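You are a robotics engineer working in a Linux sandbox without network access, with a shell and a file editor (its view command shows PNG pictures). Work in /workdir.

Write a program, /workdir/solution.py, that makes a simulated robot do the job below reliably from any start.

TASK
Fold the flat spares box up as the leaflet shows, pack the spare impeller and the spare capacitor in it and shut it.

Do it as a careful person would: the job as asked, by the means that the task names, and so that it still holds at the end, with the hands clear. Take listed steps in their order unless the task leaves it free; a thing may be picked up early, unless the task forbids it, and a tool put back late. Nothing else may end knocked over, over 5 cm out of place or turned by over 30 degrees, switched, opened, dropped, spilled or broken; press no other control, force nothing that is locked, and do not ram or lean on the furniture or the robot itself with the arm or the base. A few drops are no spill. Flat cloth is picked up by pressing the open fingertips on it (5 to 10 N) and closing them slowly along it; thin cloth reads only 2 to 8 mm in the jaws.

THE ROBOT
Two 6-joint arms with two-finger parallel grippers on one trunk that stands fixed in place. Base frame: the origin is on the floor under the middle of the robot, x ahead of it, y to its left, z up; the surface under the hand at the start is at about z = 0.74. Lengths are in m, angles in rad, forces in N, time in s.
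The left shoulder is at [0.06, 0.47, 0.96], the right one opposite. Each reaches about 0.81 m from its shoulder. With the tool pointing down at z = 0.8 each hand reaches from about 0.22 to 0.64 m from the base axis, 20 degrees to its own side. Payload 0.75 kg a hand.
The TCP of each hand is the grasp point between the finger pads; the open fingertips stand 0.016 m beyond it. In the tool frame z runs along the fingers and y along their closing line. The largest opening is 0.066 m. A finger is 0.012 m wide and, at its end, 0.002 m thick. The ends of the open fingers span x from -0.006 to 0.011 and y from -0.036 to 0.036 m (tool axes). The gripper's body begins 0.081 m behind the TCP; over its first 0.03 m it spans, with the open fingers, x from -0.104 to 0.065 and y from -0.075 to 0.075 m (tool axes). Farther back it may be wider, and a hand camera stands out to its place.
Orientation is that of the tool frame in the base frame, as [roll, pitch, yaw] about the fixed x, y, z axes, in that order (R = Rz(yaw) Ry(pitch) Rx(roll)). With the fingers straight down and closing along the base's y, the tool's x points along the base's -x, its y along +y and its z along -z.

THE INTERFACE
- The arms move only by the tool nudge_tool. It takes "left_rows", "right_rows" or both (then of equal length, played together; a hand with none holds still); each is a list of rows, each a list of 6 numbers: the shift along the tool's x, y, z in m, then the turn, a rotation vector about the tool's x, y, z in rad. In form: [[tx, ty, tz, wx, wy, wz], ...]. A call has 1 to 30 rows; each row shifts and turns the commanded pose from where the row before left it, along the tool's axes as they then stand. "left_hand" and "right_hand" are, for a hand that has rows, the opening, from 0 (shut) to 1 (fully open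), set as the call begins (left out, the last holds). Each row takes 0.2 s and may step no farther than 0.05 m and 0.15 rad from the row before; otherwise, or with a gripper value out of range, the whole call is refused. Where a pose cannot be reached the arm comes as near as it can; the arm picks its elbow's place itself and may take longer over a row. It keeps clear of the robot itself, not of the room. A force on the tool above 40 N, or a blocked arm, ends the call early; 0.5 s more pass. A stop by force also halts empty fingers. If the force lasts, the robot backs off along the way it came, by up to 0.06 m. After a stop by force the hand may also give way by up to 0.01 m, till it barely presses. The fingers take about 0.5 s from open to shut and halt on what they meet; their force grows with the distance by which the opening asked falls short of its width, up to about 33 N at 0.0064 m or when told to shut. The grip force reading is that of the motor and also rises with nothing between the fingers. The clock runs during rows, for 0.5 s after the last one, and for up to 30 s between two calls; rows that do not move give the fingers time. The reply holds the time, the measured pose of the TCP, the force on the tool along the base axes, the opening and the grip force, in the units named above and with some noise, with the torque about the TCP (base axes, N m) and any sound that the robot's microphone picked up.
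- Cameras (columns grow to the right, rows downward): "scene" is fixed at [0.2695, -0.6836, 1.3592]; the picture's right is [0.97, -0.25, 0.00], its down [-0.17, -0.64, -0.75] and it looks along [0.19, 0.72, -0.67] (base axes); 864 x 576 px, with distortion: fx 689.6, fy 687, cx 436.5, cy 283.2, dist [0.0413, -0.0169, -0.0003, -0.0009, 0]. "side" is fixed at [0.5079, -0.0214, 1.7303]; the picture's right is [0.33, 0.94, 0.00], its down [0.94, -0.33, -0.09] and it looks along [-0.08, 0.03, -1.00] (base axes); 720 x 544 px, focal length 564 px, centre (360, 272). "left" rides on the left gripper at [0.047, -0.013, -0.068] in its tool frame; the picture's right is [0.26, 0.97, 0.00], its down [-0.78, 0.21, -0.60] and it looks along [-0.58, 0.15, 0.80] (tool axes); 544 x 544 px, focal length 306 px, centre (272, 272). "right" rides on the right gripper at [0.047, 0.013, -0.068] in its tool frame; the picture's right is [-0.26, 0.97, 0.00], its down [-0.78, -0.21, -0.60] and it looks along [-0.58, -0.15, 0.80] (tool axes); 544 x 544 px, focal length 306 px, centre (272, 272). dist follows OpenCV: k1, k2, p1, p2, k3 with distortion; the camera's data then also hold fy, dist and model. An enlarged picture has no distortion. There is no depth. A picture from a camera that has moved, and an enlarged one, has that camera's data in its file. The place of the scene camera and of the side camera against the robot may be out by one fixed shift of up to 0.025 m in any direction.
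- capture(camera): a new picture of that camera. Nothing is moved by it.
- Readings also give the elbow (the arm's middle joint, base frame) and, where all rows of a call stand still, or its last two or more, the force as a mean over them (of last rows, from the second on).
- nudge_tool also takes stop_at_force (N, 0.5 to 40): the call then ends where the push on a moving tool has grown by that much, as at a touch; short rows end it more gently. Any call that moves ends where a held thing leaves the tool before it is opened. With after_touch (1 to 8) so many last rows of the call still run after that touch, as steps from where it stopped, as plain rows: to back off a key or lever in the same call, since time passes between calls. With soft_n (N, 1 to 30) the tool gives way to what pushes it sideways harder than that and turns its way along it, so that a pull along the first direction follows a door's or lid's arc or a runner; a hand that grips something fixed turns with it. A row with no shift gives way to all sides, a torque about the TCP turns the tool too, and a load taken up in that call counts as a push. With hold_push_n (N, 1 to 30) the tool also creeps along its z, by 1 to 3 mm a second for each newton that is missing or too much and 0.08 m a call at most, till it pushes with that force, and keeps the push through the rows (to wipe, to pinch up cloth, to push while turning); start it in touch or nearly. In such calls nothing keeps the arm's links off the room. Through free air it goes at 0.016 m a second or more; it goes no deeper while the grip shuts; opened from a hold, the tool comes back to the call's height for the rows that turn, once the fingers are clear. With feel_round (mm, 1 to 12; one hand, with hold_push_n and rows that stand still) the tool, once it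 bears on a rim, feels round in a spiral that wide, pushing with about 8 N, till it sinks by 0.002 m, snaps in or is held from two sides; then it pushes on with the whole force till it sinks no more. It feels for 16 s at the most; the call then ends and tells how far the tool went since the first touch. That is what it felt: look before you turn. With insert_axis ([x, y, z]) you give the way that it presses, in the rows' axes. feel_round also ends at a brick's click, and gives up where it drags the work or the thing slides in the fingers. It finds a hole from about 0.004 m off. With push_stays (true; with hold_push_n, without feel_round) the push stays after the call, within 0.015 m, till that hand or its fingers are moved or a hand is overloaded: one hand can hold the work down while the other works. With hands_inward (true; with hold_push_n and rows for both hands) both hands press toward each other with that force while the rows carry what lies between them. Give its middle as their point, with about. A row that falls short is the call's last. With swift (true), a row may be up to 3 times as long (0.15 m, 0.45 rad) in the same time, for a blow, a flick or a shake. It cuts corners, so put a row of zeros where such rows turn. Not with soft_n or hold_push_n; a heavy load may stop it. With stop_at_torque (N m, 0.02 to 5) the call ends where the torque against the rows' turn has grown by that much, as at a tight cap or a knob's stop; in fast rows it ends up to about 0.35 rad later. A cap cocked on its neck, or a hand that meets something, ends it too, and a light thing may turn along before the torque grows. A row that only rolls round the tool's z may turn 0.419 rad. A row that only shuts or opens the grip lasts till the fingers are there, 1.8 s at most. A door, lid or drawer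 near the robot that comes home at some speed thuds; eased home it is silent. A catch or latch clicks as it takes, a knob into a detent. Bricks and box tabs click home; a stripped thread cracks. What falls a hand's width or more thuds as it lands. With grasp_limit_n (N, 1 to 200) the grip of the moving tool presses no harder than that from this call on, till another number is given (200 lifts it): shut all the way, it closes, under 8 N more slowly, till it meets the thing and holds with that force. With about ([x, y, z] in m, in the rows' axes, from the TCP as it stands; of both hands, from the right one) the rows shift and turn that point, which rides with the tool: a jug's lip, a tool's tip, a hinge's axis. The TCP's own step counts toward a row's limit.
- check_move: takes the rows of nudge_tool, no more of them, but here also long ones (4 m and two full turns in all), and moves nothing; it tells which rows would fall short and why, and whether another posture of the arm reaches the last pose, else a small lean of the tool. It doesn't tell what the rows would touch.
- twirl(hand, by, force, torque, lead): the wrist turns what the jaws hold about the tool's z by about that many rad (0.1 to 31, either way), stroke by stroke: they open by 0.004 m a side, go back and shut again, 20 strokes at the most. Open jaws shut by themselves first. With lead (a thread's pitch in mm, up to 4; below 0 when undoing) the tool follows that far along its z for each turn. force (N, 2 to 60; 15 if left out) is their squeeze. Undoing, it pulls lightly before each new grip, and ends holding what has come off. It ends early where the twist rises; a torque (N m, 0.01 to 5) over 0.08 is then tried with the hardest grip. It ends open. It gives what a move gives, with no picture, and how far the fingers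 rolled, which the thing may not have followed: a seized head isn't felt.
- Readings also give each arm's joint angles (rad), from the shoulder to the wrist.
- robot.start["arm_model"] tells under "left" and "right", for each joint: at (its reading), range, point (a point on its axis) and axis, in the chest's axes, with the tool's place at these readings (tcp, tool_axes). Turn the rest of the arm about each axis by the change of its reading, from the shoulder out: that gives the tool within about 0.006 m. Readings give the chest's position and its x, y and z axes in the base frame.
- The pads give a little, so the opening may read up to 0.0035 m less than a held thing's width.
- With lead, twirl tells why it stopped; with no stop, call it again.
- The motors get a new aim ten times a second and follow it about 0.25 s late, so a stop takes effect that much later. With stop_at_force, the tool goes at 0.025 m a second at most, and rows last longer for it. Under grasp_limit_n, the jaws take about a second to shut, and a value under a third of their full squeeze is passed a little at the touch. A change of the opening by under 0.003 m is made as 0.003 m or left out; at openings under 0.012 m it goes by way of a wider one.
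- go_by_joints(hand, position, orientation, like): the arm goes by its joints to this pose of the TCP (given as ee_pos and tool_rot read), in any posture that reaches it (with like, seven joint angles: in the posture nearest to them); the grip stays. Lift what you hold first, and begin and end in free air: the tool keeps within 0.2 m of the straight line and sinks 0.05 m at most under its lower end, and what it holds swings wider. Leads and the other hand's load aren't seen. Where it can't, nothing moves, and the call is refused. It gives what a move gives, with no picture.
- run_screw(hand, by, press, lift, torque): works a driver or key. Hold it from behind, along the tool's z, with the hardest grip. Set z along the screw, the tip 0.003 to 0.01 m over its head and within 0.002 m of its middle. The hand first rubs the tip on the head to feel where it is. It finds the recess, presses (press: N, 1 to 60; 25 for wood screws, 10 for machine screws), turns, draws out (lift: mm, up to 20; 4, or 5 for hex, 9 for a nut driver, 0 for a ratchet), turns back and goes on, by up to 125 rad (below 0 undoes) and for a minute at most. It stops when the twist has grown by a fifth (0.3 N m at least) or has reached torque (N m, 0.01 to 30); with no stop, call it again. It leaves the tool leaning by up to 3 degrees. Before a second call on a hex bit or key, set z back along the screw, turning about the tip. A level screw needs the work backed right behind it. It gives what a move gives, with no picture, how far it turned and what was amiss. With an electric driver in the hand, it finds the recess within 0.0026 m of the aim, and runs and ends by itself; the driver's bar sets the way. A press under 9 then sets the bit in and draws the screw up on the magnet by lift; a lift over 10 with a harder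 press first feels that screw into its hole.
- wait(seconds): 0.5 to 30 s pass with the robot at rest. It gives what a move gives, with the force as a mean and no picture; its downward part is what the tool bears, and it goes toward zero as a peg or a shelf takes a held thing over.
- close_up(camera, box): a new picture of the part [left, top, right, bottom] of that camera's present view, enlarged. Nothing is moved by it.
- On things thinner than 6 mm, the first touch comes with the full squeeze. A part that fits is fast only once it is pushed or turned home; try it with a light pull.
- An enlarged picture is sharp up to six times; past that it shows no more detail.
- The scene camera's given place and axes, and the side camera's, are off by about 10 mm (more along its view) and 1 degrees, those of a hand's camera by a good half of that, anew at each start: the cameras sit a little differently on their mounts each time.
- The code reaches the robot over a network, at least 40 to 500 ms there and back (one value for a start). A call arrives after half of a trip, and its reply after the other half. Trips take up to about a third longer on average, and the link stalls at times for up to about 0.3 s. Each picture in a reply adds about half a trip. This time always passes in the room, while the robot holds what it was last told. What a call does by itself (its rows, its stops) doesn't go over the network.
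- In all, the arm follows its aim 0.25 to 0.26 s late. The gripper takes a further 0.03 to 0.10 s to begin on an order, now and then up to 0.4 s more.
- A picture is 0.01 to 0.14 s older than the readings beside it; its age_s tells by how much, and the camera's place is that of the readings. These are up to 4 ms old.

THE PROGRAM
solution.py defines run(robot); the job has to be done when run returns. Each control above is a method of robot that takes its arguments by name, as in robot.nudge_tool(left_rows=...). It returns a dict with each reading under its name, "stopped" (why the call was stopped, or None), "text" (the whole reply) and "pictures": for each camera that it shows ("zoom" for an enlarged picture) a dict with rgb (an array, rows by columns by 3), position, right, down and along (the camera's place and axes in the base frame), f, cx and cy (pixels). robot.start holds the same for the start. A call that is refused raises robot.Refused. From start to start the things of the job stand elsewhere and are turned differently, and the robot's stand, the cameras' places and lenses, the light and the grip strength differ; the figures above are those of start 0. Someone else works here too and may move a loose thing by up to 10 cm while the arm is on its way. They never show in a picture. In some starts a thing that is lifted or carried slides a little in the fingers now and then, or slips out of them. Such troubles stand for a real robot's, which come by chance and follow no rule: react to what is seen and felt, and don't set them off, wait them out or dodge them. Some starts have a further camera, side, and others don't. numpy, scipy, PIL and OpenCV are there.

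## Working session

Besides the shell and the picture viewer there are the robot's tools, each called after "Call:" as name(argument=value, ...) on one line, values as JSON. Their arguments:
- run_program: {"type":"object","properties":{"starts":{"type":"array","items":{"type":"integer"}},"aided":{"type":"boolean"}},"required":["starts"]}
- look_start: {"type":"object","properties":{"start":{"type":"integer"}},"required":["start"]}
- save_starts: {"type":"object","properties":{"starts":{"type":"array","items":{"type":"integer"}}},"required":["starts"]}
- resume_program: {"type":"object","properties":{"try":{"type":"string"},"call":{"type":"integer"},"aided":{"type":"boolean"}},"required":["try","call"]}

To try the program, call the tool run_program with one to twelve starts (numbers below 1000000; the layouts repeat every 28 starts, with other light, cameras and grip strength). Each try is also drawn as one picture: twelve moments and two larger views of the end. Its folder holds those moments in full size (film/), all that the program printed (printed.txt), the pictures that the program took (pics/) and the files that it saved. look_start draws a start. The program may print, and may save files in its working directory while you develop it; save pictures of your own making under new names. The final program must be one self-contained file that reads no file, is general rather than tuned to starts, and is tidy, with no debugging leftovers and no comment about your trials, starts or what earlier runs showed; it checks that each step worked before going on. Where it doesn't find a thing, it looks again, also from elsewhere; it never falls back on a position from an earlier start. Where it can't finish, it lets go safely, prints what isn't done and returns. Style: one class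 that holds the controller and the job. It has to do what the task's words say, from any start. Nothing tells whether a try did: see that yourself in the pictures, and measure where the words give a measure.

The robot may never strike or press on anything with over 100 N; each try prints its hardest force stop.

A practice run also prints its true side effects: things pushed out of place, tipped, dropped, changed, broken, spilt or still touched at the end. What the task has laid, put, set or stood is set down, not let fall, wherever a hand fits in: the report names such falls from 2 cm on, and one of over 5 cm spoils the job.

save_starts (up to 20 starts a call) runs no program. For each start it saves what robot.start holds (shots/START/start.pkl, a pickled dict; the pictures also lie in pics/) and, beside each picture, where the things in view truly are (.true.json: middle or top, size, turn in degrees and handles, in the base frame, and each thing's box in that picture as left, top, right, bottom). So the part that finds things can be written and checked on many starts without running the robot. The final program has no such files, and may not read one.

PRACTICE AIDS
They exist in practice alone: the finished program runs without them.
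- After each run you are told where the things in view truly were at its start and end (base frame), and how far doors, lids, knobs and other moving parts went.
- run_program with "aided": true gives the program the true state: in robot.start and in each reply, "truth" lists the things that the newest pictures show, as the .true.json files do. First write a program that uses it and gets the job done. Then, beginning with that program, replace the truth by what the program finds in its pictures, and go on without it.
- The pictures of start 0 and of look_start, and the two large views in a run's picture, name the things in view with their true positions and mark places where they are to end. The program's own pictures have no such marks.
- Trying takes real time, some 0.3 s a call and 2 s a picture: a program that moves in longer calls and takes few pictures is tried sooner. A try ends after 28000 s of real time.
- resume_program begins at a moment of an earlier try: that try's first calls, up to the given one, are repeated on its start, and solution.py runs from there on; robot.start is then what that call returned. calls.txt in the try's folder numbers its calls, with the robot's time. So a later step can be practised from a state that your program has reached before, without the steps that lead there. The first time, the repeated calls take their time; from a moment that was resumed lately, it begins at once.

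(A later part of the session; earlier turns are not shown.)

```bash
cd /workdir; cat dev/ctl3.py; cat dev/ops.py
```

```text
NOMR={'left':np.array([[0.2558,-0.7759,-0.5767],[0.9667,0.2053,0.1526],[0,-0.5966,0.8026]]),'right':np.array([[-0.2558,-0.7759,-0.5767],[0.9667,-0.2053,-0.1526],[0,-0.5966,0.8026]])}
NOMT={'left':np.array([0.0474,-0.0127,-0.0675]),'right':np.array([0.0475,0.0126,-0.0683])}
for _h in NOMR: _u,_,_v=np.linalg.svd(NOMR[_h]); NOMR[_h]=_u@_v
KP=np.array([200.,285,400,70,300,19]); UP=np.array([0,0,1.])
def servo(q):
    p,R,e,w=fk('right',q,True); u=Rz(q[0])[:,0]; rw,rp=(w-SH)@u,(p-SH)@u
    return np.array([0,55*rw+20*(rp-rw)-2.5,5.3,-1.5,1,0])/1000,np.array([3,4.5+35*rw,9.3,2.5,6.2,3.2])/1000
def jac(h,q):
    p,R=fk(h,q); J=np.zeros((6,6))
    for i in range(6):
        d=np.zeros(6); d[i]=1e-5; p2,R2=fk(h,q+d); J[:3,i]=(p2-p)/1e-5; J[3:,i]=logR(R2@R.T)/1e-5
    return J
def ikn(h,p,R,near):
    best=None
    for f in (False,True):
        q=ik(h,p,R,f)
        if q is None: raise RuntimeError(f'out of reach {h} {p}')
        for j in (3,5): q[j]+=2*np.pi*np.round((near[j]-q[j])/(2*np.pi))
        if best is None or np.abs(q-near).sum()<np.abs(best-near).sum(): best=q
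    return best
def TIP(side=0,gap=0.0,lean=0): return np.array([2-5*np.sign(lean),side*gap/2,16])/1000
def tool(y,lean=0,roll=0):
    """fingers down, tool y at azimuth y (deg); lean about tool y (+: tips toward tool +x), then roll about the horizontal tool x (+: +y finger goes down)"""
    a=np.radians(y); return frame([0,0,-1],[np.cos(a),np.sin(a),0])@Rx(np.radians(roll))@Ry(np.radians(lean))
def turn(axis,deg): return rv(np.array(axis,float)*np.radians(deg))
BOXES={'rail':(-28,22,-75,75,-108,-78),'motor':(-45,25,-40,40,-150,-90),'brk':(-105,-30,-23,23,-140,-81),'cam':(25,68,-32,32,-100,-58),'wrist':(-22,22,-35,35,-220,-140)}
def _pts(b):
    lo,hi=np.array(b[::2],float),np.array(b[1::2],float); g=[np.linspace(l,u,max(2,int((u-l)/14)+1)) for l,u in zip(lo,hi)]
    G=np.stack(np.meshgrid(*g),-1).reshape(-1,3); return G[((G==lo)|(G==hi)).any(1)]
BP={k:_pts(b) for k,b in BOXES.items()}
def body(h,q,g):
    p,R,e,w=fk(h,q,True); P={k:v@R.T+p*1000 for k,v in BP.items()}
    F=[(xx,s*(g/2+yy),16-d) for s in (1,-1) for d in np.linspace(0,60,9) for xx in (7+.21*d,-2.8-.35*d) for yy in (.09*d,2.3+min(.42*d,22))]
    P['fing']=np.array(F)@R.T+p*1000
    u=unit(e-w); a=unit(np.cross(u,UP)); b=np.cross(u,a)
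    P['arm']=np.array([w*1000+u*d+a*i+b*j for d in range(0,300,25) for i in(-22,22) for j in(-22,22)])
    return P,p*1000,R
def sdf(P,b):
    lo,hi=np.array(b[::2]),np.array(b[1::2]); d=np.maximum(lo-P,P-hi); return (np.linalg.norm(np.maximum(d,0),axis=1)+np.minimum(d.max(1),0)).min()
class C:
    def __init__(s,robot,state=None):
        s.r=robot; s.last=robot.start; s.truth={}; s.note(robot.start); s.oldA={}; s.A={}
        s.q={}; s.way={}; s.force={}; s.cmd={}; s.tip={h:TIP() for h in H}; s.mount={}; s.grip={h:s.gap(h) for h in H}; s.corr={}
        if state: s.__dict__.update(state)
        else:
            s.B={h:s.true_box() for h in H}
            for h in H: s.keep(h); s.sync(h)
    def mark(s,name):
        import copy
        pickle.dump({k:copy.deepcopy(getattr(s,k)) for k in('q','way','force','cmd','tip','mount','grip','corr','B','A','truth','calls')},open(f'state_{name}.pkl','wb')); print('MARK',name,s.calls)
    calls=0
    def call(s,name,**kw): s.calls+=1; return s.note(getattr(s.r,name)(**kw))
    def note(s,r):
        if 'left_ee_pos' in r: s.last=r
        for t in r.get('truth',[]) or []: s.truth[t['name'].replace('flat spares box','').strip()]=t
        return r
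    def gap(s,h): return s.last[h+'_finger_gap']*1000
    def pose(s,h): return np.array(s.last[h+'_ee_pos'],float),Rot.from_euler('xyz',s.last[h+'_tool_rot']).as_matrix()
    def true_box(s):
        t=s.truth['']; return np.array([*t['centre'][:2],.74]),Rz(np.radians(t['yaw']))
    def true_angles(s): return {TRUE[k]:v['now'] for k,v in s.truth.items() if k in TRUE}
    def keep(s,h):
        o,B=s.true_box(); o1,B1=s.B[h]; s.corr[h]=(o1-B1@B.T@o,B1@B.T)
    def retruth(s):
        o,B=s.true_box()
        for h,(t,R) in s.corr.items(): s.B[h]=(t+R@o,R@B)
    def inbox(s,h,p,R): o,B=s.B[h]; return B.T@(p+R@s.tip[h]-o)*1000,B.T@R
    def aim(s,h): return s.inbox(h,*fk(h,s.q[h]))
    def at(s,h): return s.inbox(h,*s.pose(h))
    def push(s,h): return s.B[h][1].T@s.last[h+'_force']
    def solve(s,h,p,R,near=None):
        o,B=s.B[h]; R=B@R; p=o+B@np.array(p,float)/1000-R@s.tip[h]
        q=ik(h,p,R) if near is None else ikn(h,p,R,near)
        if q is None: raise RuntimeError(f'out of reach {h} {p}')
        return q
    def sync(s,h):
        p,R=s.pose(h)
        s.call('go_by_joints',hand=h,position=list(map(float,p)),orientation=list(map(float,Rot.from_matrix(R).as_euler('xyz'))),like=list(map(float,s.last[h+'_joint angles'])))
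        s.cmd[h]=(p,R); s.q[h]=ikn(h,p,R,joints(s,h)); s.way[h]=np.zeros(6); s.force[h]=np.zeros(3)
    def clear(s,qs,tag):
        n=max(len(v) for v in qs.values()); worst={}
        def low(k,d,lim):
            if d<lim and d<worst.get(k,99): worst[k]=d
        T=place_panels(s.A)
        for k in sorted({*range(0,n,2),n-1}):
            Bd={h:body(h,qs[h][min(k,len(qs[h])-1)] if h in qs else s.q[h],s.grip[h]) for h in H}
            for h,g in (H,H[::-1]):
                _,p,R=Bd[g]
                for a,P in Bd[h][0].items():
                    L=(P-p)@R
                    if np.linalg.norm(L,axis=1).min()<260:
                        for b,box in BOXES.items(): low(f'{h[0]}.{a}-{b}',sdf(L,box),14)
                    if h in qs:
                        low(f'{h[0]}.{a}-plate',sdf(P,(-500,165,-600,600,0,830)),14); low(f'{h[0]}.{a}-leaflet',sdf(P-np.outer(P[:,2]-740,[.35,0,0]),(615,900,-300,300,0,1000)),5)
                        if a!='fing':
                            low(f'{h[0]}.{a}-table',P[:,2].min()-740,10); o,B=s.B[h]; Lb=(P-o*1000)@B
                            if Lb[:,2].min()<250:
                                for nm,(Q,t) in T.items():
                                    if t.any(): pl=np.array(PANELS[nm][3]); low(f'{h[0]}.{a}-{nm}',sdf((Lb-t)@Q,(pl[:,0].min(),pl[:,0].max(),pl[:,1].min(),pl[:,1].max(),0,3)),8)
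                if h in qs:
                    q=qs[h][min(k,len(qs[h])-1)]; low(h[0]+'.reach',606-1000*np.linalg.norm(fk('right',q,True)[3]-SH),18); low(h[0]+'.q5',np.degrees(abs(q[4])),19); low(h[0]+'.limit',np.degrees(min((q-QLO).min(),(QHI-q).min())),5)
        if worst: print('   !!',tag,' '.join(f'{k}={v:.0f}' for k,v in sorted(worst.items(),key=lambda e:e[1])[:5]))
    def follow(s,qs,force={},grip={},tag='',**kw):
        paths={}; s.grip.update(grip)
        if DRY: s.clear(qs,tag or f'call {s.calls}')
        for h,Q in qs.items():
            out=[]; f0=s.force[h]; f1=np.array(force.get(h,f0),float)
            F=f1 if f1.ndim==2 else [f0+(f1-f0)*(k+1)/len(Q) for k in range(len(Q))]
            for q,f in zip(Q,F):
                s.way[h]=np.clip(s.way[h]+(q-s.q[h])/0.002,-1,1); s.q[h]=q; sag,play=servo(q)
                out.append(fk(h,q+s.way[h]*play-sag+(jac(h,q)[:3].T@s.B[h][1]@f)/KP))
            s.force[h]=F[-1]; paths[h]=out
        n=max(len(v) for v in paths.values()); rows={h:[] for h in paths}
        for k in range(n):
            nxt={h:v[min(k,len(v)-1)] for h,v in paths.items()}
            m=int(max(max(np.linalg.norm(nxt[h][0]-s.cmd[h][0])/0.049,np.linalg.norm(logR(s.cmd[h][1].T@nxt[h][1]))/0.148) for h in paths))+1
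            for h in paths:
                (p,R),(p1,R1)=s.cmd[h],nxt[h]; w=logR(R.T@R1)/m
                rows[h]+=[list(map(float,np.r_[(R@rv(w*i)).T@(p1-p)/m,w])) for i in range(m)]; s.cmd[h]=nxt[h]
        for a in range(0,len(next(iter(rows.values()))),30):
            r=s.call('nudge_tool',**{h+'_rows':v[a:a+30] for h,v in rows.items()},**{h+'_hand':g/66. for h,g in grip.items()},**kw)
            if r['stopped']:
                print('STOP',r['stopped'][:100])
                for h in H: s.cmd[h]=s.pose(h); s.q[h]=ikn(h,*s.pose(h),joints(s,h)); s.way[h]=np.zeros(6); s.force[h]=np.zeros(3)
                break
        s.show(qs,tag)
        if 'out of reach' in r['text']: raise SystemExit('short')
        return r
    def info(s):
        t=s.truth['']; A=s.true_angles(); ch=' '.join(f"{k}={A[k]:.0f}" for k in A if abs(A[k]-s.oldA.get(k,0))>1); s.oldA.update({k:A[k] for k in A if abs(A[k]-s.oldA.get(k,0))>1})
        now=f"@{[int(v*1000) for v in t['centre']]} {t['yaw']:.0f} {t['tilt']}"; old=getattr(s,'oldP',''); s.oldP=now
        return f"| {ch} {now if now!=old else ''}"
    def show(s,hs,tag=''):
        r=s.last
        if DRY: return
        DATA.append(({k:v for k,v in r.items() if k not in('pictures','text')},dict(s.cmd),tag,dict(s.q))); pickle.dump(DATA,open('data.pkl','wb'))
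        for h in (hs if tag is not None else []):
            p,R=s.at(h); q,Q=s.aim(h); I=lambda v:','.join(str(int(round(e))) for e in v)
            print(f"{tag} {h[0]} {I(p)} e {I(p-q)} F {I(s.push(h))} g {s.gap(h):.1f}/{r[h+'_finger_force']:.0f}",s.info())
        ex=[l for l in r['text'].split('\n') if not l.startswith(('left_','right_','left joints','right joints','chest','clock','stops so','stopped in'))]
        if ex: print('   TEXT',ex)
    def mv(s,step=25,turn=0.1,hold=0,force={},grip={},tag=None,kw={},**goals):
        """goals: (tip place, turn[, force]) or a list of them; None keeps"""
        goals={h:(g if isinstance(g,list) else [g]) for h,g in goals.items()}
        qs={h:[] for h in goals}; fs={h:[] for h in goals}; cur={h:(*s.aim(h),s.force[h]) for h in goals}; near=dict(s.q)
        for k in range(max(len(g) for g in goals.values())):
            nxt={h:(*g[min(k,len(g)-1)],None)[:3] for h,g in goals.items()}
            nxt={h:[c if v is None else np.array(v,float) for v,c in zip(nxt[h],cur[h])] for h in goals}
            n=max(max(1,int(np.ceil(np.linalg.norm(nxt[h][0]-cur[h][0])/step)),int(np.ceil(np.linalg.norm(logR(cur[h][1].T@nxt[h][1]))/turn))) for h in goals)
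            for h in goals:
                (p,R,f),(p1,R1,f1)=cur[h],nxt[h]; w=logR(R.T@R1)
                for i in range(1,n+1):
                    near[h]=s.solve(h,p+(p1-p)*i/n,R@rv(w*i/n),near[h]); qs[h].append(near[h]); fs[h].append(f+(f1-f)*i/n)
            cur=nxt
        for h in qs: qs[h]+=[qs[h][-1]]*hold; fs[h]+=[fs[h][-1]]*hold
        return s.follow(qs,fs,grip,tag,**kw)
    def jmv(s,grip={},tag=None,**goals):
        q1={h:s.solve(h,p,R) for h,(p,R) in goals.items()}
        n=int(max(np.max(np.abs(q1[h]-s.q[h])/[0.08,0.08,0.1,0.14,0.14,0.14]) for h in goals))+1
        return s.follow({h:[s.q[h]+(q1[h]-s.q[h])*i/n for i in range(1,n+1)] for h in goals},{h:np.zeros(3) for h in goals},grip,tag)
    def snap(s,cam,name=None):
        if DRY: return
        p=s.call('capture',camera=cam)['pictures'][cam]
        if name: Image.fromarray(p['rgb']).save(name+'.png')
        return p
    def zoom(s,cam,P,half,name):
        if DRY: return
        c=getattr(s,'cam_'+cam,None) or s.snap(cam); setattr(s,'cam_'+cam,c); o,B=s.true_box()
        d=o+B@np.array(P)/1000-c['position']; z=d@c['along']; u=c['cx']+c['f']*(d@c['right'])/z; v=c['cy']+c['f']*(d@c['down'])/z; k=c['f']*half/z/1000; Hh,W=c['rgb'].shape[:2]
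        p=s.call('close_up',camera=cam,box=[int(max(0,u-k*W/Hh)),int(max(0,v-k)),int(min(W,u+k*W/Hh)),int(min(Hh,v+k))])['pictures']['zoom']
        Image.fromarray(p['rgb']).save(name+'.png'); return p
    def look(s,h,name=None,free={},reach=24):
        if DRY: return
        c=s.snap(h)
        if h not in s.mount:
            d,_,rms=fit_mount(c,NOMR[h],NOMT[h],s.last[h+'_finger_gap']); s.mount[h]=(rv(d[:3])@NOMR[h],NOMT[h]+d[3:])
        R=camR(c)@NOMR[h].T; p=np.array(c['position'])-R@NOMT[h]; Rc=R@s.mount[h][0]; pc=p+R@s.mount[h][1]; o,B=s.B[h]
        s.A=s.true_angles(); R1,t1,A,q=track(c,Rc.T@B,Rc.T@(o-pc)*1000,s.A,free,reach); o1,B1=pc+Rc@t1/1000,Rc@R1
        pickle.dump((c,Rc.T@B,Rc.T@(o-pc)*1000,s.A,R1,t1),open(f'look{s.calls:03d}.pkl','wb'))
        if name: Image.fromarray(overlay(c,R1,t1,A)).save(name+'.png')
        a0=s.at(h)[0]
        if q['n']>30 and q['share']>0.55: s.B[h]=(o1,B1); s.keep(h)
        print('  look',h[0],s.calls,q['n'],q['share'],np.round(s.at(h)[0]-a0).astype(int),np.round(np.degrees(logR(B1.T@B))).astype(int))
DRY=False; STATE=None
def other(h): return H[h=='left']
def park(x,*hs):
    x.jmv(**{h:([-60,300,170],tool(0,-10)) if h=='left' else ([-60,-230,170],tool(180,-10)) for h in hs})
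def drag(x,goal=(0.405,-0.05,0.0),gain=1.4):
    for k in range(3):
        o,B=x.true_box(); t=B.T@(np.array([*goal[:2],.74])-o)*1000; a=goal[2]-np.arctan2(B[1,0],B[0,0]); t[2]=0
        if k and np.linalg.norm(t)<7 and abs(a)<0.04: break
        spot={'right':np.array([0,-90.,0]),'left':np.array([0,190.,0])}; R={'right':tool(180,-15),'left':tool(0,-15)}
        for h in H: x.tip[h]=TIP(0,0,-1)
        x.jmv(grip={h:66 for h in H},**{h:(spot[h]+[0,0,70],R[h]) for h in H})
        for h in H:
            if k==0: x.look(h,reach=45)
        x.mv(grip={h:0 for h in H},**{h:(spot[h]+[0,0,14],None) for h in H})
        x.mv(step=4,**{h:(spot[h]+[0,0,3],None,[0,0,-8]) for h in H},tag='press')
        x.mv(step=8,**{h:[(spot[h]+gain*(t*k+Rz(a*k)@spot[h]-spot[h])+[0,0,3],R[h]) for k in np.linspace(0,1,5)[1:]] for h in H})
        x.mv(grip={h:0 for h in H},**{h:[(x.aim(h)[0]+[0,0,8],None,[0,0,0]),(x.aim(h)[0]+[0,0,70],None)] for h in H},tag='up'); x.retruth()
def hold(x,h,p,R,F=14):
    x.tip[h]=np.array([(-3 if R[2,0]>0 else 7),0,16])/1000
    x.jmv(grip={h:66},**{h:([*p,75],R)}); x.look(h)
    x.mv(**{h:([*p,12],R)})
    x.mv(**{h:([*p,3],R,[0,0,-7])},step=3)
    for k in range(0 if DRY else 3):
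        f=x.push(h)[2]-4
        if abs(f-F)<3: break
        x.mv(**{h:(None,None,x.force[h]-[0,0,np.clip(F-f,-8,9)])},tag='hold')
def unhold(x,h,dz=80):
    x.mv(**{h:[(x.aim(h)[0]+[0,0,6],None,[0,0,0]),(x.aim(h)[0]+[0,0,dz],None)]}); x.retruth()
def tipshot(x,h,name,half=16):
    if DRY: return
    Rc,t=x.mount[h]; v=(x.tip[h]-t)@Rc; u=272+306*v[:2]/v[2]; k=306*half/1000/v[2]
    p=x.call('close_up',camera=h,box=[int(u[0]-k),int(u[1]-k),int(u[0]+k),int(u[1]+k)])['pictures']['zoom']; Image.fromarray(p['rgb']).save(name+'.png')
def press(x,h,F,tag='pr'):
    for k in range(0 if DRY else 3):
        f=x.push(h)[2]-4
        if abs(f-F)<3: break
        x.mv(**{h:(None,None,x.force[h]-[0,0,np.clip(F-f,-8,9)])},tag=tag)
```

```bash
cd /workdir; cat dev/pa.py; cat dev/pb.py; cat dev/e23.py
```

```text
def slit(x,h,s,lean,y=100,g=42.6):
    o=np.array([s,0,0.]); R0=tool(0,lean); sg=np.sign(R0[:,1]@o); ax=np.array([0,s,0.])
    x.tip[h]=np.array([7,sg*g/2,16])/1000
    def G(d,z,r=8,f=None): return o*(142.3+d)+[0,y,z],turn(ax,r)@R0,f
    for k in range(3):
        x.tip[h]=np.array([7,sg*g/2,16])/1000
        x.jmv(grip={h:g},**{h:G(6,80)[:2]}); x.look(h)
        x.mv(**{h:G(6,22)}); x.look(h,reach=0)
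        x.mv(**{h:[G(6,8),G(6,0,f=[0,0,-2])]},step=4,tag='land'); z=x.at(h)[0][2]
        x.mv(**{h:[G(5,z+.4,f=[0,0,0]),G(-3,z+.4),G(-5,z-.5)]},step=2,tag='nudge'); tipshot(x,h,f'n{s+1}',45)
        d=x.at(h)[0]@o-142.3
        x.mv(**{h:[G(d-1,z,8,-o*2-3*UP)]+[G(d-2,z,r,-o*2-7*UP) for r in(6,4,2,0,-1)]},hold=1,tag='level'); tipshot(x,h,f'n{s+2}',45)
        x.mv(**{h:G(d-1,z,0,-7*UP)},grip={h:0},hold=3,tag='shut')
        if DRY or 37<x.gap(h)<43: break
        x.mv(**{h:[G(d,z+6,0,[0,0,0]),G(d,50,0)]}); x.retruth()
    else: raise SystemExit('slit')
    x.tip[h][1]=-sg*.021
def carry(x,h,goal):
    o,B=x.true_box(); t=B.T@(np.array([*goal[:2],.74])-o)*1000; t[2]=0; a=-np.arctan2(B[1,0],B[0,0]); p,R=x.aim(h)
    x.mv(**{h:[(t*k+Rz(a*k)@p,Rz(a*k)@R) for k in(.25,.5,.75,1)]},step=12,turn=.06,tag='carry')
    if DRY: x.r.box=(*goal,0); x.note(x.r.rep())
    x.retruth()
def roll(x,h,s,lean,goal,top=52):
    p,R=x.aim(h); c=np.array([p[0]-3.9*s,0,1.5]); ax=np.array([0,-s,0]); p=p+[0,0,2]
    x.mv(**{h:[(c+turn(ax,a)@(p-c)+[0,0,min(a,10)*.2],turn(ax,a)@(R if a<3 else tool(0,lean)),[0,0,0]) for a in np.linspace(0,top,11)]},hold=1,tag='roll'); carry(x,h,goal)
    p,R=x.aim(h)
    x.mv(**{h:[(None,None),(p+[0,0,8],None),(p+[-s*5,0,30],None),(p+[-s*5,0,70],None)]},grip={h:52},tag='open'); x.retruth()
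def side_over(x,h,s,lean,y=55):
    o=np.array([s,0,0.]); R=tool(0,lean); sg=np.sign(R[:,1]@o); x.tip[h]=np.array([7,sg*33,16])/1000
    def G(d,z): return o*(96.5+d)+[0,y,z],R
    x.jmv(grip={h:66},**{h:G(52,85)}); x.look(h)
    x.mv(**{h:[G(52,30),G(52,6)]})
    x.mv(**{h:[G(44,6),G(39,14),G(32,22),G(23,28),G(12,30),G(0,30)]},step=6,tag='up')
    x.mv(**{h:[G(-22,31),G(-31,27),G(-33,22)]},step=8,hold=1,tag='over')
    x.mv(**{h:[G(-22,40),G(10,60),G(15,85)]},step=12,tag='off'); x.retruth()
def sides(x):
    slit(x,'left',1,-22); roll(x,'left',1,-10,(.415,-.01))
    slit(x,'left',-1,-10); roll(x,'left',-1,-10,(.385,-.03))
    park(x,'left'); hold(x,'right',(0,-50),tool(0,30),F=14)
    for s in (-1,1): side_over(x,'left',s,-20)
    unhold(x,'right')
X_,Y_=np.array([1.,0,0]),np.array([0,1.,0])
def ear(x,h,s,e,top=160,r=36,z=35):
    """e: -1 front, +1 back"""
    c=np.array([96.5*s,73.3*e,z]); x.tip[h]=TIP(); sg=s*e; v=Y_*e*r
    def G(a,R0,dz=0): Q=turn(UP,sg*a); return c+Q@v+[0,0,dz],Q@R0
    def room(R0):
        q=x.solve(h,*G(0,R0)); a=q[5]
        for k in range(20,top+1,20): q=x.solve(h,*G(k,R0),q)
        return max(abs(a),abs(q[5]))
    R0=min((tool(0),tool(180)),key=room); out=X_*s*6
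    x.jmv(grip={h:44},**{h:(G(0,R0,50)[0]+out,R0)}); x.look(h)
    x.mv(**{h:(G(0,R0)[0]+out,R0)})
    x.mv(**{h:G(0,R0)},grip={h:0},hold=3,tag='pinch')
    x.mv(**{h:[G(a,R0) for a in np.linspace(0,top,21)[1:]]},turn=.145,hold=1,tag='twist')
    x.mv(**{h:[G(a,R0) for a in np.linspace(top,92,10)[1:]]},turn=.145)
    x.mv(**{h:[G(92,R0),G(92,R0,3),G(92,R0,25),G(92,R0,55)]},grip={h:26},tag='free'); x.retruth()
def front_ears(x):
    hold(x,'left',(0,170),tool(0,-15),F=8)
    for s in (-1,1): ear(x,'right',s,-1)
    unhold(x,'left')
def inner_start(x):
    L,h='left','right'; x.tip[L]=TIP(); x.tip[h]=TIP(); RL=turn(Y_,-10)@tool(0,-20); P=np.array([-101,50,28.])
    R=turn(X_,50)@tool(90); E=np.array([0,-175.6,33]); T=E+R[:,2]*22
    x.jmv(grip={L:44,h:60},**{L:(P+[-5,0,55],RL),h:(T+[0,-45,40],R)}); x.look(L); x.look(h)
    x.mv(**{L:(P,RL)}); x.mv(**{L:(P,RL)},grip={L:0},hold=3,tag='pinch')
    x.mv(**{L:(P+[0,0,48],RL),h:(T+[0,-45,12],R)},step=10,tag='lift'); x.snap(h,'lifted')
    x.mv(**{h:(T+[0,0,12],R)},step=10); x.snap(h,'under')
    x.mv(**{h:(T+[0,0,12],R)},grip={h:0},hold=3,tag='bite')
    x.mv(**{L:(P,RL),h:wall(8,32)},step=10,tag='down'); x.mv(**{L:[(P,RL),(P+[0,0,5],RL),(P+[0,0,60],RL),(P+[60,60,90],RL)]},grip={L:40}); x.retruth()
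    hold(x,L,(0,64),tool(180,35),F=10)
    x.mv(**{h:[wall(f,u) for f,u in((20,30),(35,28),(50,26),(65,24),(80,22),(88,20))]},hold=1,tag='raise')
    x.mv(**{h:[wall(f,u) for f,u in((75,35),(60,55),(48,72),(40,88))]},hold=1,tag='curl')
    x.mv(**{h:[wall(f,u) for f,u in((42,70),(42,48))]},tag='back')
    p,R=x.aim(h); x.mv(**{h:[(p,R),(p-R[:,2]*8,R),(p-R[:,2]*40,R)]},grip={h:42},tag='free'); x.retruth()
def wall(f,u,r=23,z=1.45):
    t=min(u/3,10+max(0,u-45)*.45); T=place_panels({'front':f,'top':t,'inner':u-t})['inner']
    return T[0]@[0,-130.4-r,z]+T[1],turn(X_,90-f-u)@tool(90)
def roll_over(x):
    h='right'; x.tip[h]=np.array([2,22,16])/1000
    def G(y,z,t): return np.array([0,y,z]),turn(X_,t)@tool(90)
    x.mv(**{h:[G(-125,110,10),G(-150,105,25),G(-145,66,25)]},grip={h:42}); x.look(h,'behind')
    x.mv(**{h:[G(-122,66,25),G(-100,77,25),G(-78,80,25),G(-56,77,25)]},step=8,tag='up90'); x.zoom('scene',(0,-70,30),110,'s1')
    x.mv(**{h:[G(-47,67,25),G(-44,56,25)]},step=6,tag='flat'); x.zoom('scene',(0,-70,30),110,'s2')
    x.mv(**{h:[G(-44,44,15),G(-44,32,5),G(-44,24,0)]},step=6,tag='down'); x.zoom('scene',(0,-70,30),110,'s3')
    x.tip[h]=TIP()
    x.mv(**{h:[G(-69,24,0),G(-73,24,0)]},grip={h:0},hold=4,tag='squeeze'); x.zoom('scene',(0,-70,30),110,'s4')
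    x.mv(**{h:[G(-73,24,0),G(-73,26,0),G(-73,90,0)]},grip={h:40},tag='free'); x.zoom('scene',(0,-70,30),110,'s5')
def run(robot):
    x=C(robot,STATE)
    sides(x); x.mark('sides')
    if DRY: x.A={'side+':72,'side-':72}
    front_ears(x); x.mark('ears')
    inner_start(x); x.mark('inner')
    roll_over(x); x.mark('front')
```

```bash
cd /workdir; cat dev/base.py dev/kin.py dev/fing.py dev/dry.py dev/lib.py dev/last.sh dev/mont.py; cat runs/036_start5/log.txt
```

```text
import numpy as np, pickle
from PIL import Image
from scipy.spatial.transform import Rotation as Rot
np.set_printoptions(precision=4,suppress=True,linewidth=200)
def unit(v): v=np.asarray(v,float); return v/np.linalg.norm(v)
def rv(v): return Rot.from_rotvec(v).as_matrix()
def logR(R): return Rot.from_matrix(R).as_rotvec()
def frame(z,y):
    z=unit(z); y=np.asarray(y,float); y=unit(y-z*(y@z)); return np.column_stack([np.cross(y,z),y,z])
DOWN=frame([0,0,-1],[0,1,0])
H=('left','right')
LOG=open('log.txt','w')
_print=print
def print(*a): _print(*a,file=LOG,flush=True)
DATA=[]
class X:
    def __init__(s,robot):
        s.r=robot; s.last=robot.start; s.truth={}; s.n=0
        s.cmd={h:s.pose(h) for h in H}; s.note(robot.start)
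    def note(s,r):
        if 'left_ee_pos' in r: s.last=r
        for t in r.get('truth',[]) or []: s.truth[t['name'].replace('flat spares box','').strip()]=t
        return r
    def pose(s,h):
        return np.array(s.last[h+'_ee_pos'],float),Rot.from_euler('xyz',s.last[h+'_tool_rot']).as_matrix()
    def rows(s,h,path,n):
        p,R=s.cmd[h]; out=[]
        for q,Q in path:
            out.append(list(map(float,np.r_[R.T@(q-p),logR(R.T@Q)]))); p,R=q,Q
        return out
    def line(s,h,p1,R1,n):
        p,R=s.cmd[h]; w=logR(R.T@R1)
        return [(p+(p1-p)*k/n,R@rv(w*k/n)) for k in range(1,n+1)]
    def play(s,paths,grip={},tag='',**kw):
        n=max(len(v) for v in paths.values())
        for a in range(0,n,30):
            args=dict(kw)
            for h,v in paths.items():
                v=v+[v[-1]]*(n-len(v)); v=v[a:a+30]
                args[h+'_rows']=s.rows(h,v,n); s.cmd[h]=v[-1]
                if h in grip: args[h+'_hand']=grip[h]
            r=s.note(s.r.nudge_tool(**args))
            if r['stopped']:
                print('STOP',r['stopped'][:110])
                for h in paths: s.cmd[h]=s.pose(h)
                break
        s.show(paths,tag)
        return r
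    def show(s,hs,tag=''):
        r=s.last
        DATA.append(({k:v for k,v in r.items() if k not in('pictures','text')},dict(s.cmd),tag)); pickle.dump(DATA,open('data.pkl','wb'))
        for h in hs:
            p,R=s.pose(h); q,Q=s.cmd[h]
            print(f"{r['clock']:.1f} {tag} {h[0]} p",np.round(p*1000,1),'e',np.round((p-q)*1000,1),'er',np.round(np.degrees(logR(R@Q.T)),1),'F',r[h+'_force'],'g',r[h+'_finger_gap'],r[h+'_finger_force'],'q',np.round(r[h+'_joint angles'],2)[[0,1,3,4,5,6]])
        ex=[l for l in r['text'].split('\n') if not l.startswith(('left_','right_','left joints','right joints','chest','clock','stops so','stopped in'))]
        if ex: print('   TEXT',ex)
    def go(s,grip={},step=0.03,turn=0.12,tag='',hold=0,kw={},**goals):
        n=1
        for h,(p1,R1) in goals.items():
            p,R=s.cmd[h]
            n=max(n,int(np.ceil(np.linalg.norm(p1-p)/step)),int(np.ceil(np.linalg.norm(logR(R.T@R1))/turn)))
        paths={h:s.line(h,np.array(p1,float),R1,n) for h,(p1,R1) in goals.items()}
        for h in paths: paths[h]+=[paths[h][-1]]*hold
        return s.play(paths,grip,tag,**kw)
    def snap(s,cam,name=None):
        r=s.note(s.r.capture(camera=cam)); p=r['pictures'][cam]
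        if name: Image.fromarray(p['rgb']).save(name+'.png')
        return p
    def zoom(s,cam,P,half,name=None):
        c=s.r.start['pictures'].get(cam) or s.snap(cam)
        d=np.array(P)-c['position']; z=d@c['along']
        u=c['cx']+c['f']*(d@c['right'])/z; v=c['cy']+c['f']*(d@c['down'])/z; k=c['f']*half/z
        Hh,W=c['rgb'].shape[:2]
        box=[int(max(0,u-k*W/Hh)),int(max(0,v-k)),int(min(W,u+k*W/Hh)),int(min(Hh,v+k))]
        r=s.note(s.r.close_up(camera=cam,box=box)); p=r['pictures']['zoom']
        if name:
            Image.fromarray(p['rgb']).save(name+'.png'); pickle.dump({k:v for k,v in p.items() if k!='rgb'},open(name+'.pkl','wb'))
        return p
    def angles(s):
        return {k:v['now'] for k,v in s.truth.items() if 'now' in v and abs(v["now"])>2}
def boxframe(x):
    t=x.truth['']; a=np.radians(t['yaw']); o=np.array(t['centre'],float); o[2]=0.74
    return o,rv([0,0,a])
def tipoff(gap,side): return np.array([0,side*(gap/2+0.001),0.016])
def tilted(az,tilt,roll=0.0):
    """tool z leans toward azimuth az by tilt from straight down; roll 0: tool y horizontal, tool x toward the back"""
    a=np.radians(az); t=np.radians(tilt)
    z=np.array([np.cos(a)*np.sin(t),np.sin(a)*np.sin(t),-np.cos(t)])
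    return frame(z,[-np.sin(a),np.cos(a),0])@rv([0,0,np.radians(roll)])

def touch(x,h,depth=0.03,f=5,d=(0,0,-1)):
    p,R=x.cmd[h]
    r=x.go(**{h:(p+np.array(d)*depth,R)},step=0.003,kw={'stop_at_force':f},tag='touch')
    return x.pose(h)[0]
def st(x,tag=''):
    t=x.truth['']; print('     ',tag,x.angles(),t['centre'],t['yaw'],t['tilt'])
L1,A1,L2,L3=np.hypot(0.3,0.06),np.arctan2(0.06,0.3),0.3,0.2
QLO=np.array([-3.054,-1.815,0.035,-3.054,-1.833,-3.054]); QHI=np.array([3.054,1.222,3.107,3.054,2.199,3.054])
MIR=np.diag([1.,-1,1])
def Rz(a): c,s=np.cos(a),np.sin(a); return np.array([[c,-s,0],[s,c,0],[0,0,1]])
def Ry(a): c,s=np.cos(a),np.sin(a); return np.array([[c,0,s],[0,1,0],[-s,0,c]])
def Rx(a): c,s=np.cos(a),np.sin(a); return np.array([[1,0,0],[0,c,-s],[0,s,c]])
SH=np.array([0.06,-0.47,0.96])
def fk(h,q,full=False):
    e=SH+Rz(q[0])@Ry(q[1]+A1)@[0,0,L1]; F=Rz(q[0])@Ry(q[1]+q[2]); w=e+F@[0,0,L2]
    R=F@Rz(q[3])@Ry(q[4])@Rz(q[5]); p=w+R@[0,0,L3]
    if h=='left': p,R,e,w=MIR@p,MIR@R@MIR,MIR@e,MIR@w
    return (p,R,e,w) if full else (p,R)
def ik(h,p,R,flip=False):
    if h=='left': p,R=MIR@p,MIR@R@MIR
    w=p-R[:,2]*L3-SH; d=np.linalg.norm(w)
    if d>L1+L2-1e-4: return None
    q1=np.arctan2(w[1],w[0]); a=np.arctan2(np.hypot(w[0],w[1]),w[2])
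    up=a-np.arccos((L1*L1+d*d-L2*L2)/(2*L1*d)); fo=a+np.arccos((L2*L2+d*d-L1*L1)/(2*L2*d))
    M=(Rz(q1)@Ry(fo)).T@R; s=-1 if flip else 1
    q5=s*np.arccos(np.clip(M[2,2],-1,1)); q4=np.arctan2(s*M[1,2],s*M[0,2]); q6=np.arctan2(s*M[2,1],-s*M[2,0])
    return np.array([q1,up-A1,fo-up+A1,q4,q5,q6])
def joints(x,h): return np.array(x.last[h+'_joint angles'])[[0,1,3,4,5,6]]
def jgo(x,h,p,R,flip=False,tag='j'):
    q=ik(h,p,R,flip)
    r=x.note(x.r.go_by_joints(hand=h,position=list(map(float,p)),orientation=list(map(float,Rot.from_matrix(R).as_euler('xyz'))),like=list(map(float,np.insert(q,2,0)))))
    x.cmd[h]=(p,R); x.show([h],tag)
FP=np.array([0.007,-0.0028,0.0,0.0023,0.016,0.3468,0.0925,0.2081,0.4163])
def finger_lines(g,P=None):
    xa,xb,ya,yc,z,ax,ay,cx,cy=FP if P is None else P
    pts=[];tan=[];mid=[]
    for s in (1,-1):
        A=np.array([xa,s*(g/2+ya),z]);B=np.array([xb,s*(g/2+ya),z]);Cc=np.array([xa,s*(g/2+yc),z])
        for p,d,ks in ((B,np.array([-ax,s*ay,-1]),np.linspace(.002,.035,12)),(Cc,np.array([cx,s*cy,-1]),np.linspace(.002,.035,12)),(A,B-A,np.linspace(.12,.88,10))):
            for k in ks:
                q=p+d*k; pts.append(q); tan.append(unit(d)); mid.append([0,s*(g/2+0.001+0.25*(z-q[2]+.003)),q[2]-.003])
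    return np.array(pts),np.array(tan),np.array(mid)
def nominal(c,p,R): return R.T@camR(c),R.T@(np.array(c['position'])-p)
def finger_edges(c,Rc,t,g,rng,P=None):
    lum=np.log(cv2.GaussianBlur(c['rgb'].astype('f4'),(0,0),0.6).mean(2)+25)
    X,T,M=finger_lines(g,P); uv=proj(c,(X-t)@Rc); n=proj(c,(X+T*1e-4-t)@Rc)-uv; n=np.c_[-n[:,1],n[:,0]]; n/=np.linalg.norm(n,axis=1,keepdims=True)
    n*=np.sign(((uv-proj(c,(M-t)@Rc))*n).sum(1))[:,None]
    k=np.arange(-rng-1,rng+1.1,0.5); v=np.exp(samp(lum,uv[:,None]+k[None,:,None]*n[:,None])); gr=(v[:,4:]-v[:,:-4])/v.max(1,keepdims=True); kk=k[2:-2]
    i=np.argmax(gr,1); gm=gr[np.arange(len(i)),i]
    w=np.clip(gr-0.5*gm[:,None],0,None)*(np.abs(kk-kk[i][:,None])<2.5); off=(w*kk).sum(1)/(w.sum(1)+1e-9)
    return uv+off[:,None]*n,n,(gm>0.12)&(uv.min(1)>rng+2)&(uv.max(1)<541-rng)
def fit_mount(c,Rc,t,g,P=None):
    lum=np.log(cv2.GaussianBlur(c['rgb'].astype('f4'),(0,0),1.5).mean(2)+25)
    X,T,M=finger_lines(g,P); a=np.arange(-0.018,0.0181,0.001); D=np.stack(np.meshgrid(a,a,a[::2]),-1).reshape(-1,1,3)@Rc.T
    uv=proj(c,(X-t)@Rc); n=proj(c,(X+T*1e-4-t)@Rc)-uv; n=np.c_[-n[:,1],n[:,0]]; n/=np.linalg.norm(n,axis=1,keepdims=True)
    n*=np.sign(((uv-proj(c,(M-t)@Rc))*n).sum(1))[:,None]
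    U=proj(c,(X-t-D)@Rc); ins=(U.min(-1)>6)&(U.max(-1)<537)
    sc=(np.clip(samp(lum,U+3*n)-samp(lum,U-3*n),-.2,.5)*ins).sum(1); d=np.r_[0,0,0,D[np.argmax(sc),0]]
    for rng in (10,6,4,3):
        tgt,n,ok=finger_edges(c,rv(d[:3])@Rc,t+d[3:],g,rng,P)
        def res(d): return ((proj(c,(X-t-d[3:])@rv(d[:3])@Rc)-tgt)*n).sum(1)[ok]
        for it in range(3):
            r=res(d); J=np.stack([(res(d+e)-r)/1e-6 for e in np.eye(6)*1e-6],1); w=1/(1+(r/(0.25*rng))**2); Wp=np.diag(np.repeat([0.008,0.005],3)**-2.)*1.0
            d=d-np.linalg.solve(J.T@(J*w[:,None])+Wp,J.T@(w*r)+Wp@d)
    return d,(tgt,n,ok&(np.abs(np.where(ok,1,0))>0)),float(np.sqrt(np.median(r**2)))
import sys,os,types,json
os.chdir('/workdir/tmp'); src=open('/workdir/solution.py').read().replace("LOG=open('log.txt','w')","LOG=__import__('sys').stdout")
M={}; exec(src,M); M['DRY']=True
import numpy as np
from scipy.spatial.transform import Rotation as Rot
class Fake:
    Refused=RuntimeError
    def __init__(s,box):
        s.p={'left':(np.array([.34,.1,1.01]),M['DOWN']),'right':(np.array([.32,-.15,1.04]),M['DOWN'])}; s.g={'left':1,'right':1}; s.t=0; s.box=box; s.start=s.rep()
    def rep(s):
        r={'stopped':None,'text':'','clock':s.t,'truth':[{'name':'flat spares box','centre':[s.box[0],s.box[1],.741],'yaw':s.box[2],'tilt':0}]}
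        for h,(p,R) in s.p.items():
            q=M['ik'](h,p,R); q=np.zeros(6) if q is None else q
            r.update({h+'_ee_pos':p,h+'_tool_rot':Rot.from_matrix(R).as_euler('xyz'),h+'_force':np.zeros(3),h+'_finger_gap':s.g[h]*.066,h+'_finger_force':0,h+'_joint angles':np.insert(q,2,0)})
        return r
    def go_by_joints(s,hand,position,orientation,like=None): s.p[hand]=(np.array(position),Rot.from_euler('xyz',orientation).as_matrix()); s.t+=1; return s.rep()
    def wait(s,seconds): s.t+=seconds; return s.rep()
    def nudge_tool(s,**kw):
        for h in s.p:
            p,R=s.p[h]
            for w in kw.get(h+'_rows',[]): p=p+R@w[:3]; R=R@M['rv'](w[3:]); n=len(kw[h+'_rows'])
            s.p[h]=(p,R); s.g[h]=kw.get(h+'_hand',s.g[h])
        s.t+=0.2*n+0.7; return s.rep()
f=Fake([float(v) for v in sys.argv[1:4]] or (0.405,-0.05,0)); M['run'](f); print('time',round(f.t))
import os,sys
os.chdir('/workdir/tmp'); exec(open('/workdir/solution.py').read().replace("LOG=open('log.txt','w')","LOG=__import__('sys').stdout").split('import base64')[0])
#!/bin/sh
ls -d /workdir/runs/* | tail -${1:-1} | head -1
import sys
from PIL import Image
# usage: mont.py cols width files...
cols=int(sys.argv[1]); W=int(sys.argv[2]); ims=[Image.open(f).convert('RGB') for f in sys.argv[3:]]
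ims=[i.resize((W,int(i.height*W/i.width)),Image.LANCZOS) for i in ims]
rows=[ims[i:i+cols] for i in range(0,len(ims),cols)]
o=Image.new('RGB',(W*cols,sum(max(i.height for i in r) for r in rows)));y=0
for r in rows:
    for k,i in enumerate(r): o.paste(i,(k*W,y))
    y+=max(i.height for i in r)
o.save('/workdir/tmp/m.png')
  look l 17 91 0.73 [-4 -6  2] [ 0  0 -1]
  look l 19 83 0.78 [ 1 -1 -1] [0 0 0]
land l 148,102,1 e 0,2,1 F -19,12,10 g 41.4/0 |  @[397, -9, 742] -2 0
nudge l 138,100,2 e 1,0,1 F 18,-8,-4 g 42.5/0 |  @[394, -10, 741] -1 0
level l 134,99,2 e -1,-1,1 F 12,-6,2 g 42.5/0 |  @[391, -10, 741] -1 0
shut l 136,99,1 e -1,-1,0 F -15,7,12 g 40.3/33 | side+=-1 @[392, -10, 742] -1 0
roll l 91,100,7 e -1,0,-1 F 2,0,3 g 40.0/32 | side+=50 rear+=-1 @[397, -14, 742] 3 1
carry l 113,97,7 e -2,-2,0 F -7,5,5 g 40.0/33 |  @[413, -14, 743] 0 1
open l 96,99,76 e -1,0,-1 F 6,-5,-6 g 52.1/0 | side+=23 rear+=1 @[411, -11, 742] 0 0
  look l 30 131 0.89 [ 0  9 -3] [-1 -1  0]
  look l 32 112 0.93 [-1  2  4] [1 0 0]
land l -150,100,4 e -2,0,4 F -6,7,19 g 42.5/1 |  
nudge l -140,99,4 e -3,-1,1 F -8,9,8 g 42.5/1 |  @[413, -11, 742] 0 0
level l -138,100,5 e -1,0,1 F -9,9,13 g 41.6/0 |  @[414, -11, 742] 0 0
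shut l -138,100,4 e 1,0,0 F 7,-7,-1 g 40.3/33 |  @[415, -10, 742] 0 0
roll l -91,99,8 e 0,-1,-1 F -11,9,5 g 40.3/33 | rear-=2 side-=51 @[417, -12, 742] 0 0
carry l -123,82,8 e 1,0,-2 F 10,-9,-5 g 40.3/33 |  @[389, -24, 742] 2 0
open l -94,101,78 e -1,2,-1 F 4,-4,-5 g 52.4/0 | rear-=1 side-=23 @[390, -25, 741] 2 0
  look r 45 66 0.77 [-2  4 -1] [-1 -1  1]
  look l 49 79 0.92 [-5  0  1] [0 1 0]
up l -104,52,30 e -8,-3,0 F -10,9,4 g 66.0/0 | side-=74 @[396, -24, 741] 1 0
over l -72,52,23 e -9,-3,1 F -15,13,10 g 66.0/0 | ear-=-4 rear-=-4 side-=137 @[397, -25, 741] 1 0
off l -114,57,83 e -2,2,-2 F 5,-5,-4 g 66.0/0 | ear-=-1 rear-=-1 side-=70 @[398, -24, 741] 0 0
  look l 55 72 0.8 [ -1 -13   0] [-1  0  0]
up l 104,60,34 e 8,5,4 F 16,-9,-2 g 66.0/0 | side+=73 @[395, -22, 741] 2 0
over l 68,57,27 e 5,2,5 F 5,0,7 g 66.0/0 | side+=134 
off l 111,56,87 e -1,1,2 F -2,0,-6 g 66.0/0 | side+=67 rear+=-0 
MARK sides 60
  look l 62 135 0.83 [6 5 0] [0 0 1]
hold l -3,170,4 e -3,0,1 F -6,6,15 g 65.8/0 |  @[394, -24, 742] 2 0
  look r 67 38 0.93 [1 4 4] [ 2  0 -1]
pinch r -97,-109,35 e 0,1,0 F -7,-7,2 g 1.8/34 | ear-=1 side-=91 @[392, -25, 742] 1 0
twist r -85,-38,35 e 0,1,0 F 6,8,-4 g 1.8/32 | ear-=159 @[393, -26, 742] 1 0
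free r -61,-73,91 e -1,-1,1 F 1,-1,-6 g 25.7/0 | ear-=82 side-=70 @[393, -26, 741] 1 0
  look r 74 103 0.75 [ -1 -13  -9] [-1  1 -1]
pinch r 97,-109,30 e 0,0,-5 F 16,11,0 g 1.8/33 | side+=90 lid=2 back=-2 @[392, -26, 743] 1 0
twist r 84,-46,29 e -1,-7,-6 F -17,-19,1 g 2.4/33 | ear+=153 side+=86 @[393, -25, 743] 1 0
free r 60,-72,90 e 0,0,0 F -1,-1,-5 g 26.0/0 | ear+=80 side+=66 lid=1 back=-1 @[393, -26, 742] 1 0
MARK ears 80
  look l 82 70 0.91 [-6  7 -1] [ 0  0 -1]
  look r 83 114 1.0 [-12   4  -4] [0 0 1]
pinch l -100,48,28 e 1,-2,0 F -2,3,5 g 1.8/33 | side-=79 @[396, -25, 742] 2 0
lift l -101,52,74 e 0,2,-2 F 0,1,-6 g 1.8/33 | side-=68 @[391, -22, 767] 2 12
lift r 1,-205,30 e 1,-1,-1 F -7,-1,5 g 59.8/0 |  
bite r 4,-157,31 e 4,1,0 F -6,-2,7 g 5.9/33 | inner=15 top=12 lid=-0 side-=70 @[390, -20, 768] 2 11
down l -104,53,28 e -3,3,0 F -2,3,8 g 2.0/33 | inner=22 top=14 front=2 side-=80 @[392, -19, 742] 3 0
down r 6,-151,25 e 6,-4,0 F -6,-10,7 g 2.0/33 |  
  look l 95 26 0.51 [0 0 0] [ 0  0 -1]
hold l 1,65,2 e 1,1,-1 F -4,6,12 g 65.3/0 | side-=70 @[391, -13, 741] 3 0
raise r -3,-70,78 e -3,1,1 F -13,-14,5 g 2.0/33 | inner=18 top=8 front=82 ear+=86 ear-=86 @[397, -11, 741] 5 0
curl r -2,-96,56 e -2,5,0 F -12,-14,3 g 2.0/33 | inner=73 top=13 front=39 ear+=80 ear-=82 @[397, -12, 741] 4 0
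back r 0,-116,62 e 0,-1,1 F 9,7,0 g 2.0/34 | inner=49 top=3 front=37 
free r 0,-115,101 e 0,1,-1 F -1,-1,-5 g 41.8/0 | inner=39 top=1 
MARK inner 102
  look r 104 26 0.62 [0 0 0] [0 0 0]
up90 r 0,-58,76 e 0,-2,-1 F -10,-7,2 g 41.6/0 | inner=50 top=4 front=82 ear+=87 ear-=86 side+=65 side-=68 
flat r 0,-39,62 e 0,5,6 F -9,-5,7 g 42.2/1 | inner=62 top=6 front=93 ear+=109 ear-=106 side+=68 side-=71 
down r -1,-32,53 e -1,12,29 F -20,-17,26 g 40.7/0 | top=12 front=97 ear+=118 ear-=114 side+=72 side-=74 @[398, -12, 741] 4 0
squeeze r -1,-52,56 e -1,21,32 F 3,13,16 g 0.0/19 | inner=80 top=9 front=78 ear+=97 ear-=92 
free r 0,-73,92 e 0,0,2 F -1,-1,-5 g 40.0/0 | inner=42 top=1 front=52 ear+=81 ear-=82 side+=68 side-=70 @[398, -12, 741] 5 0
MARK front 115
```

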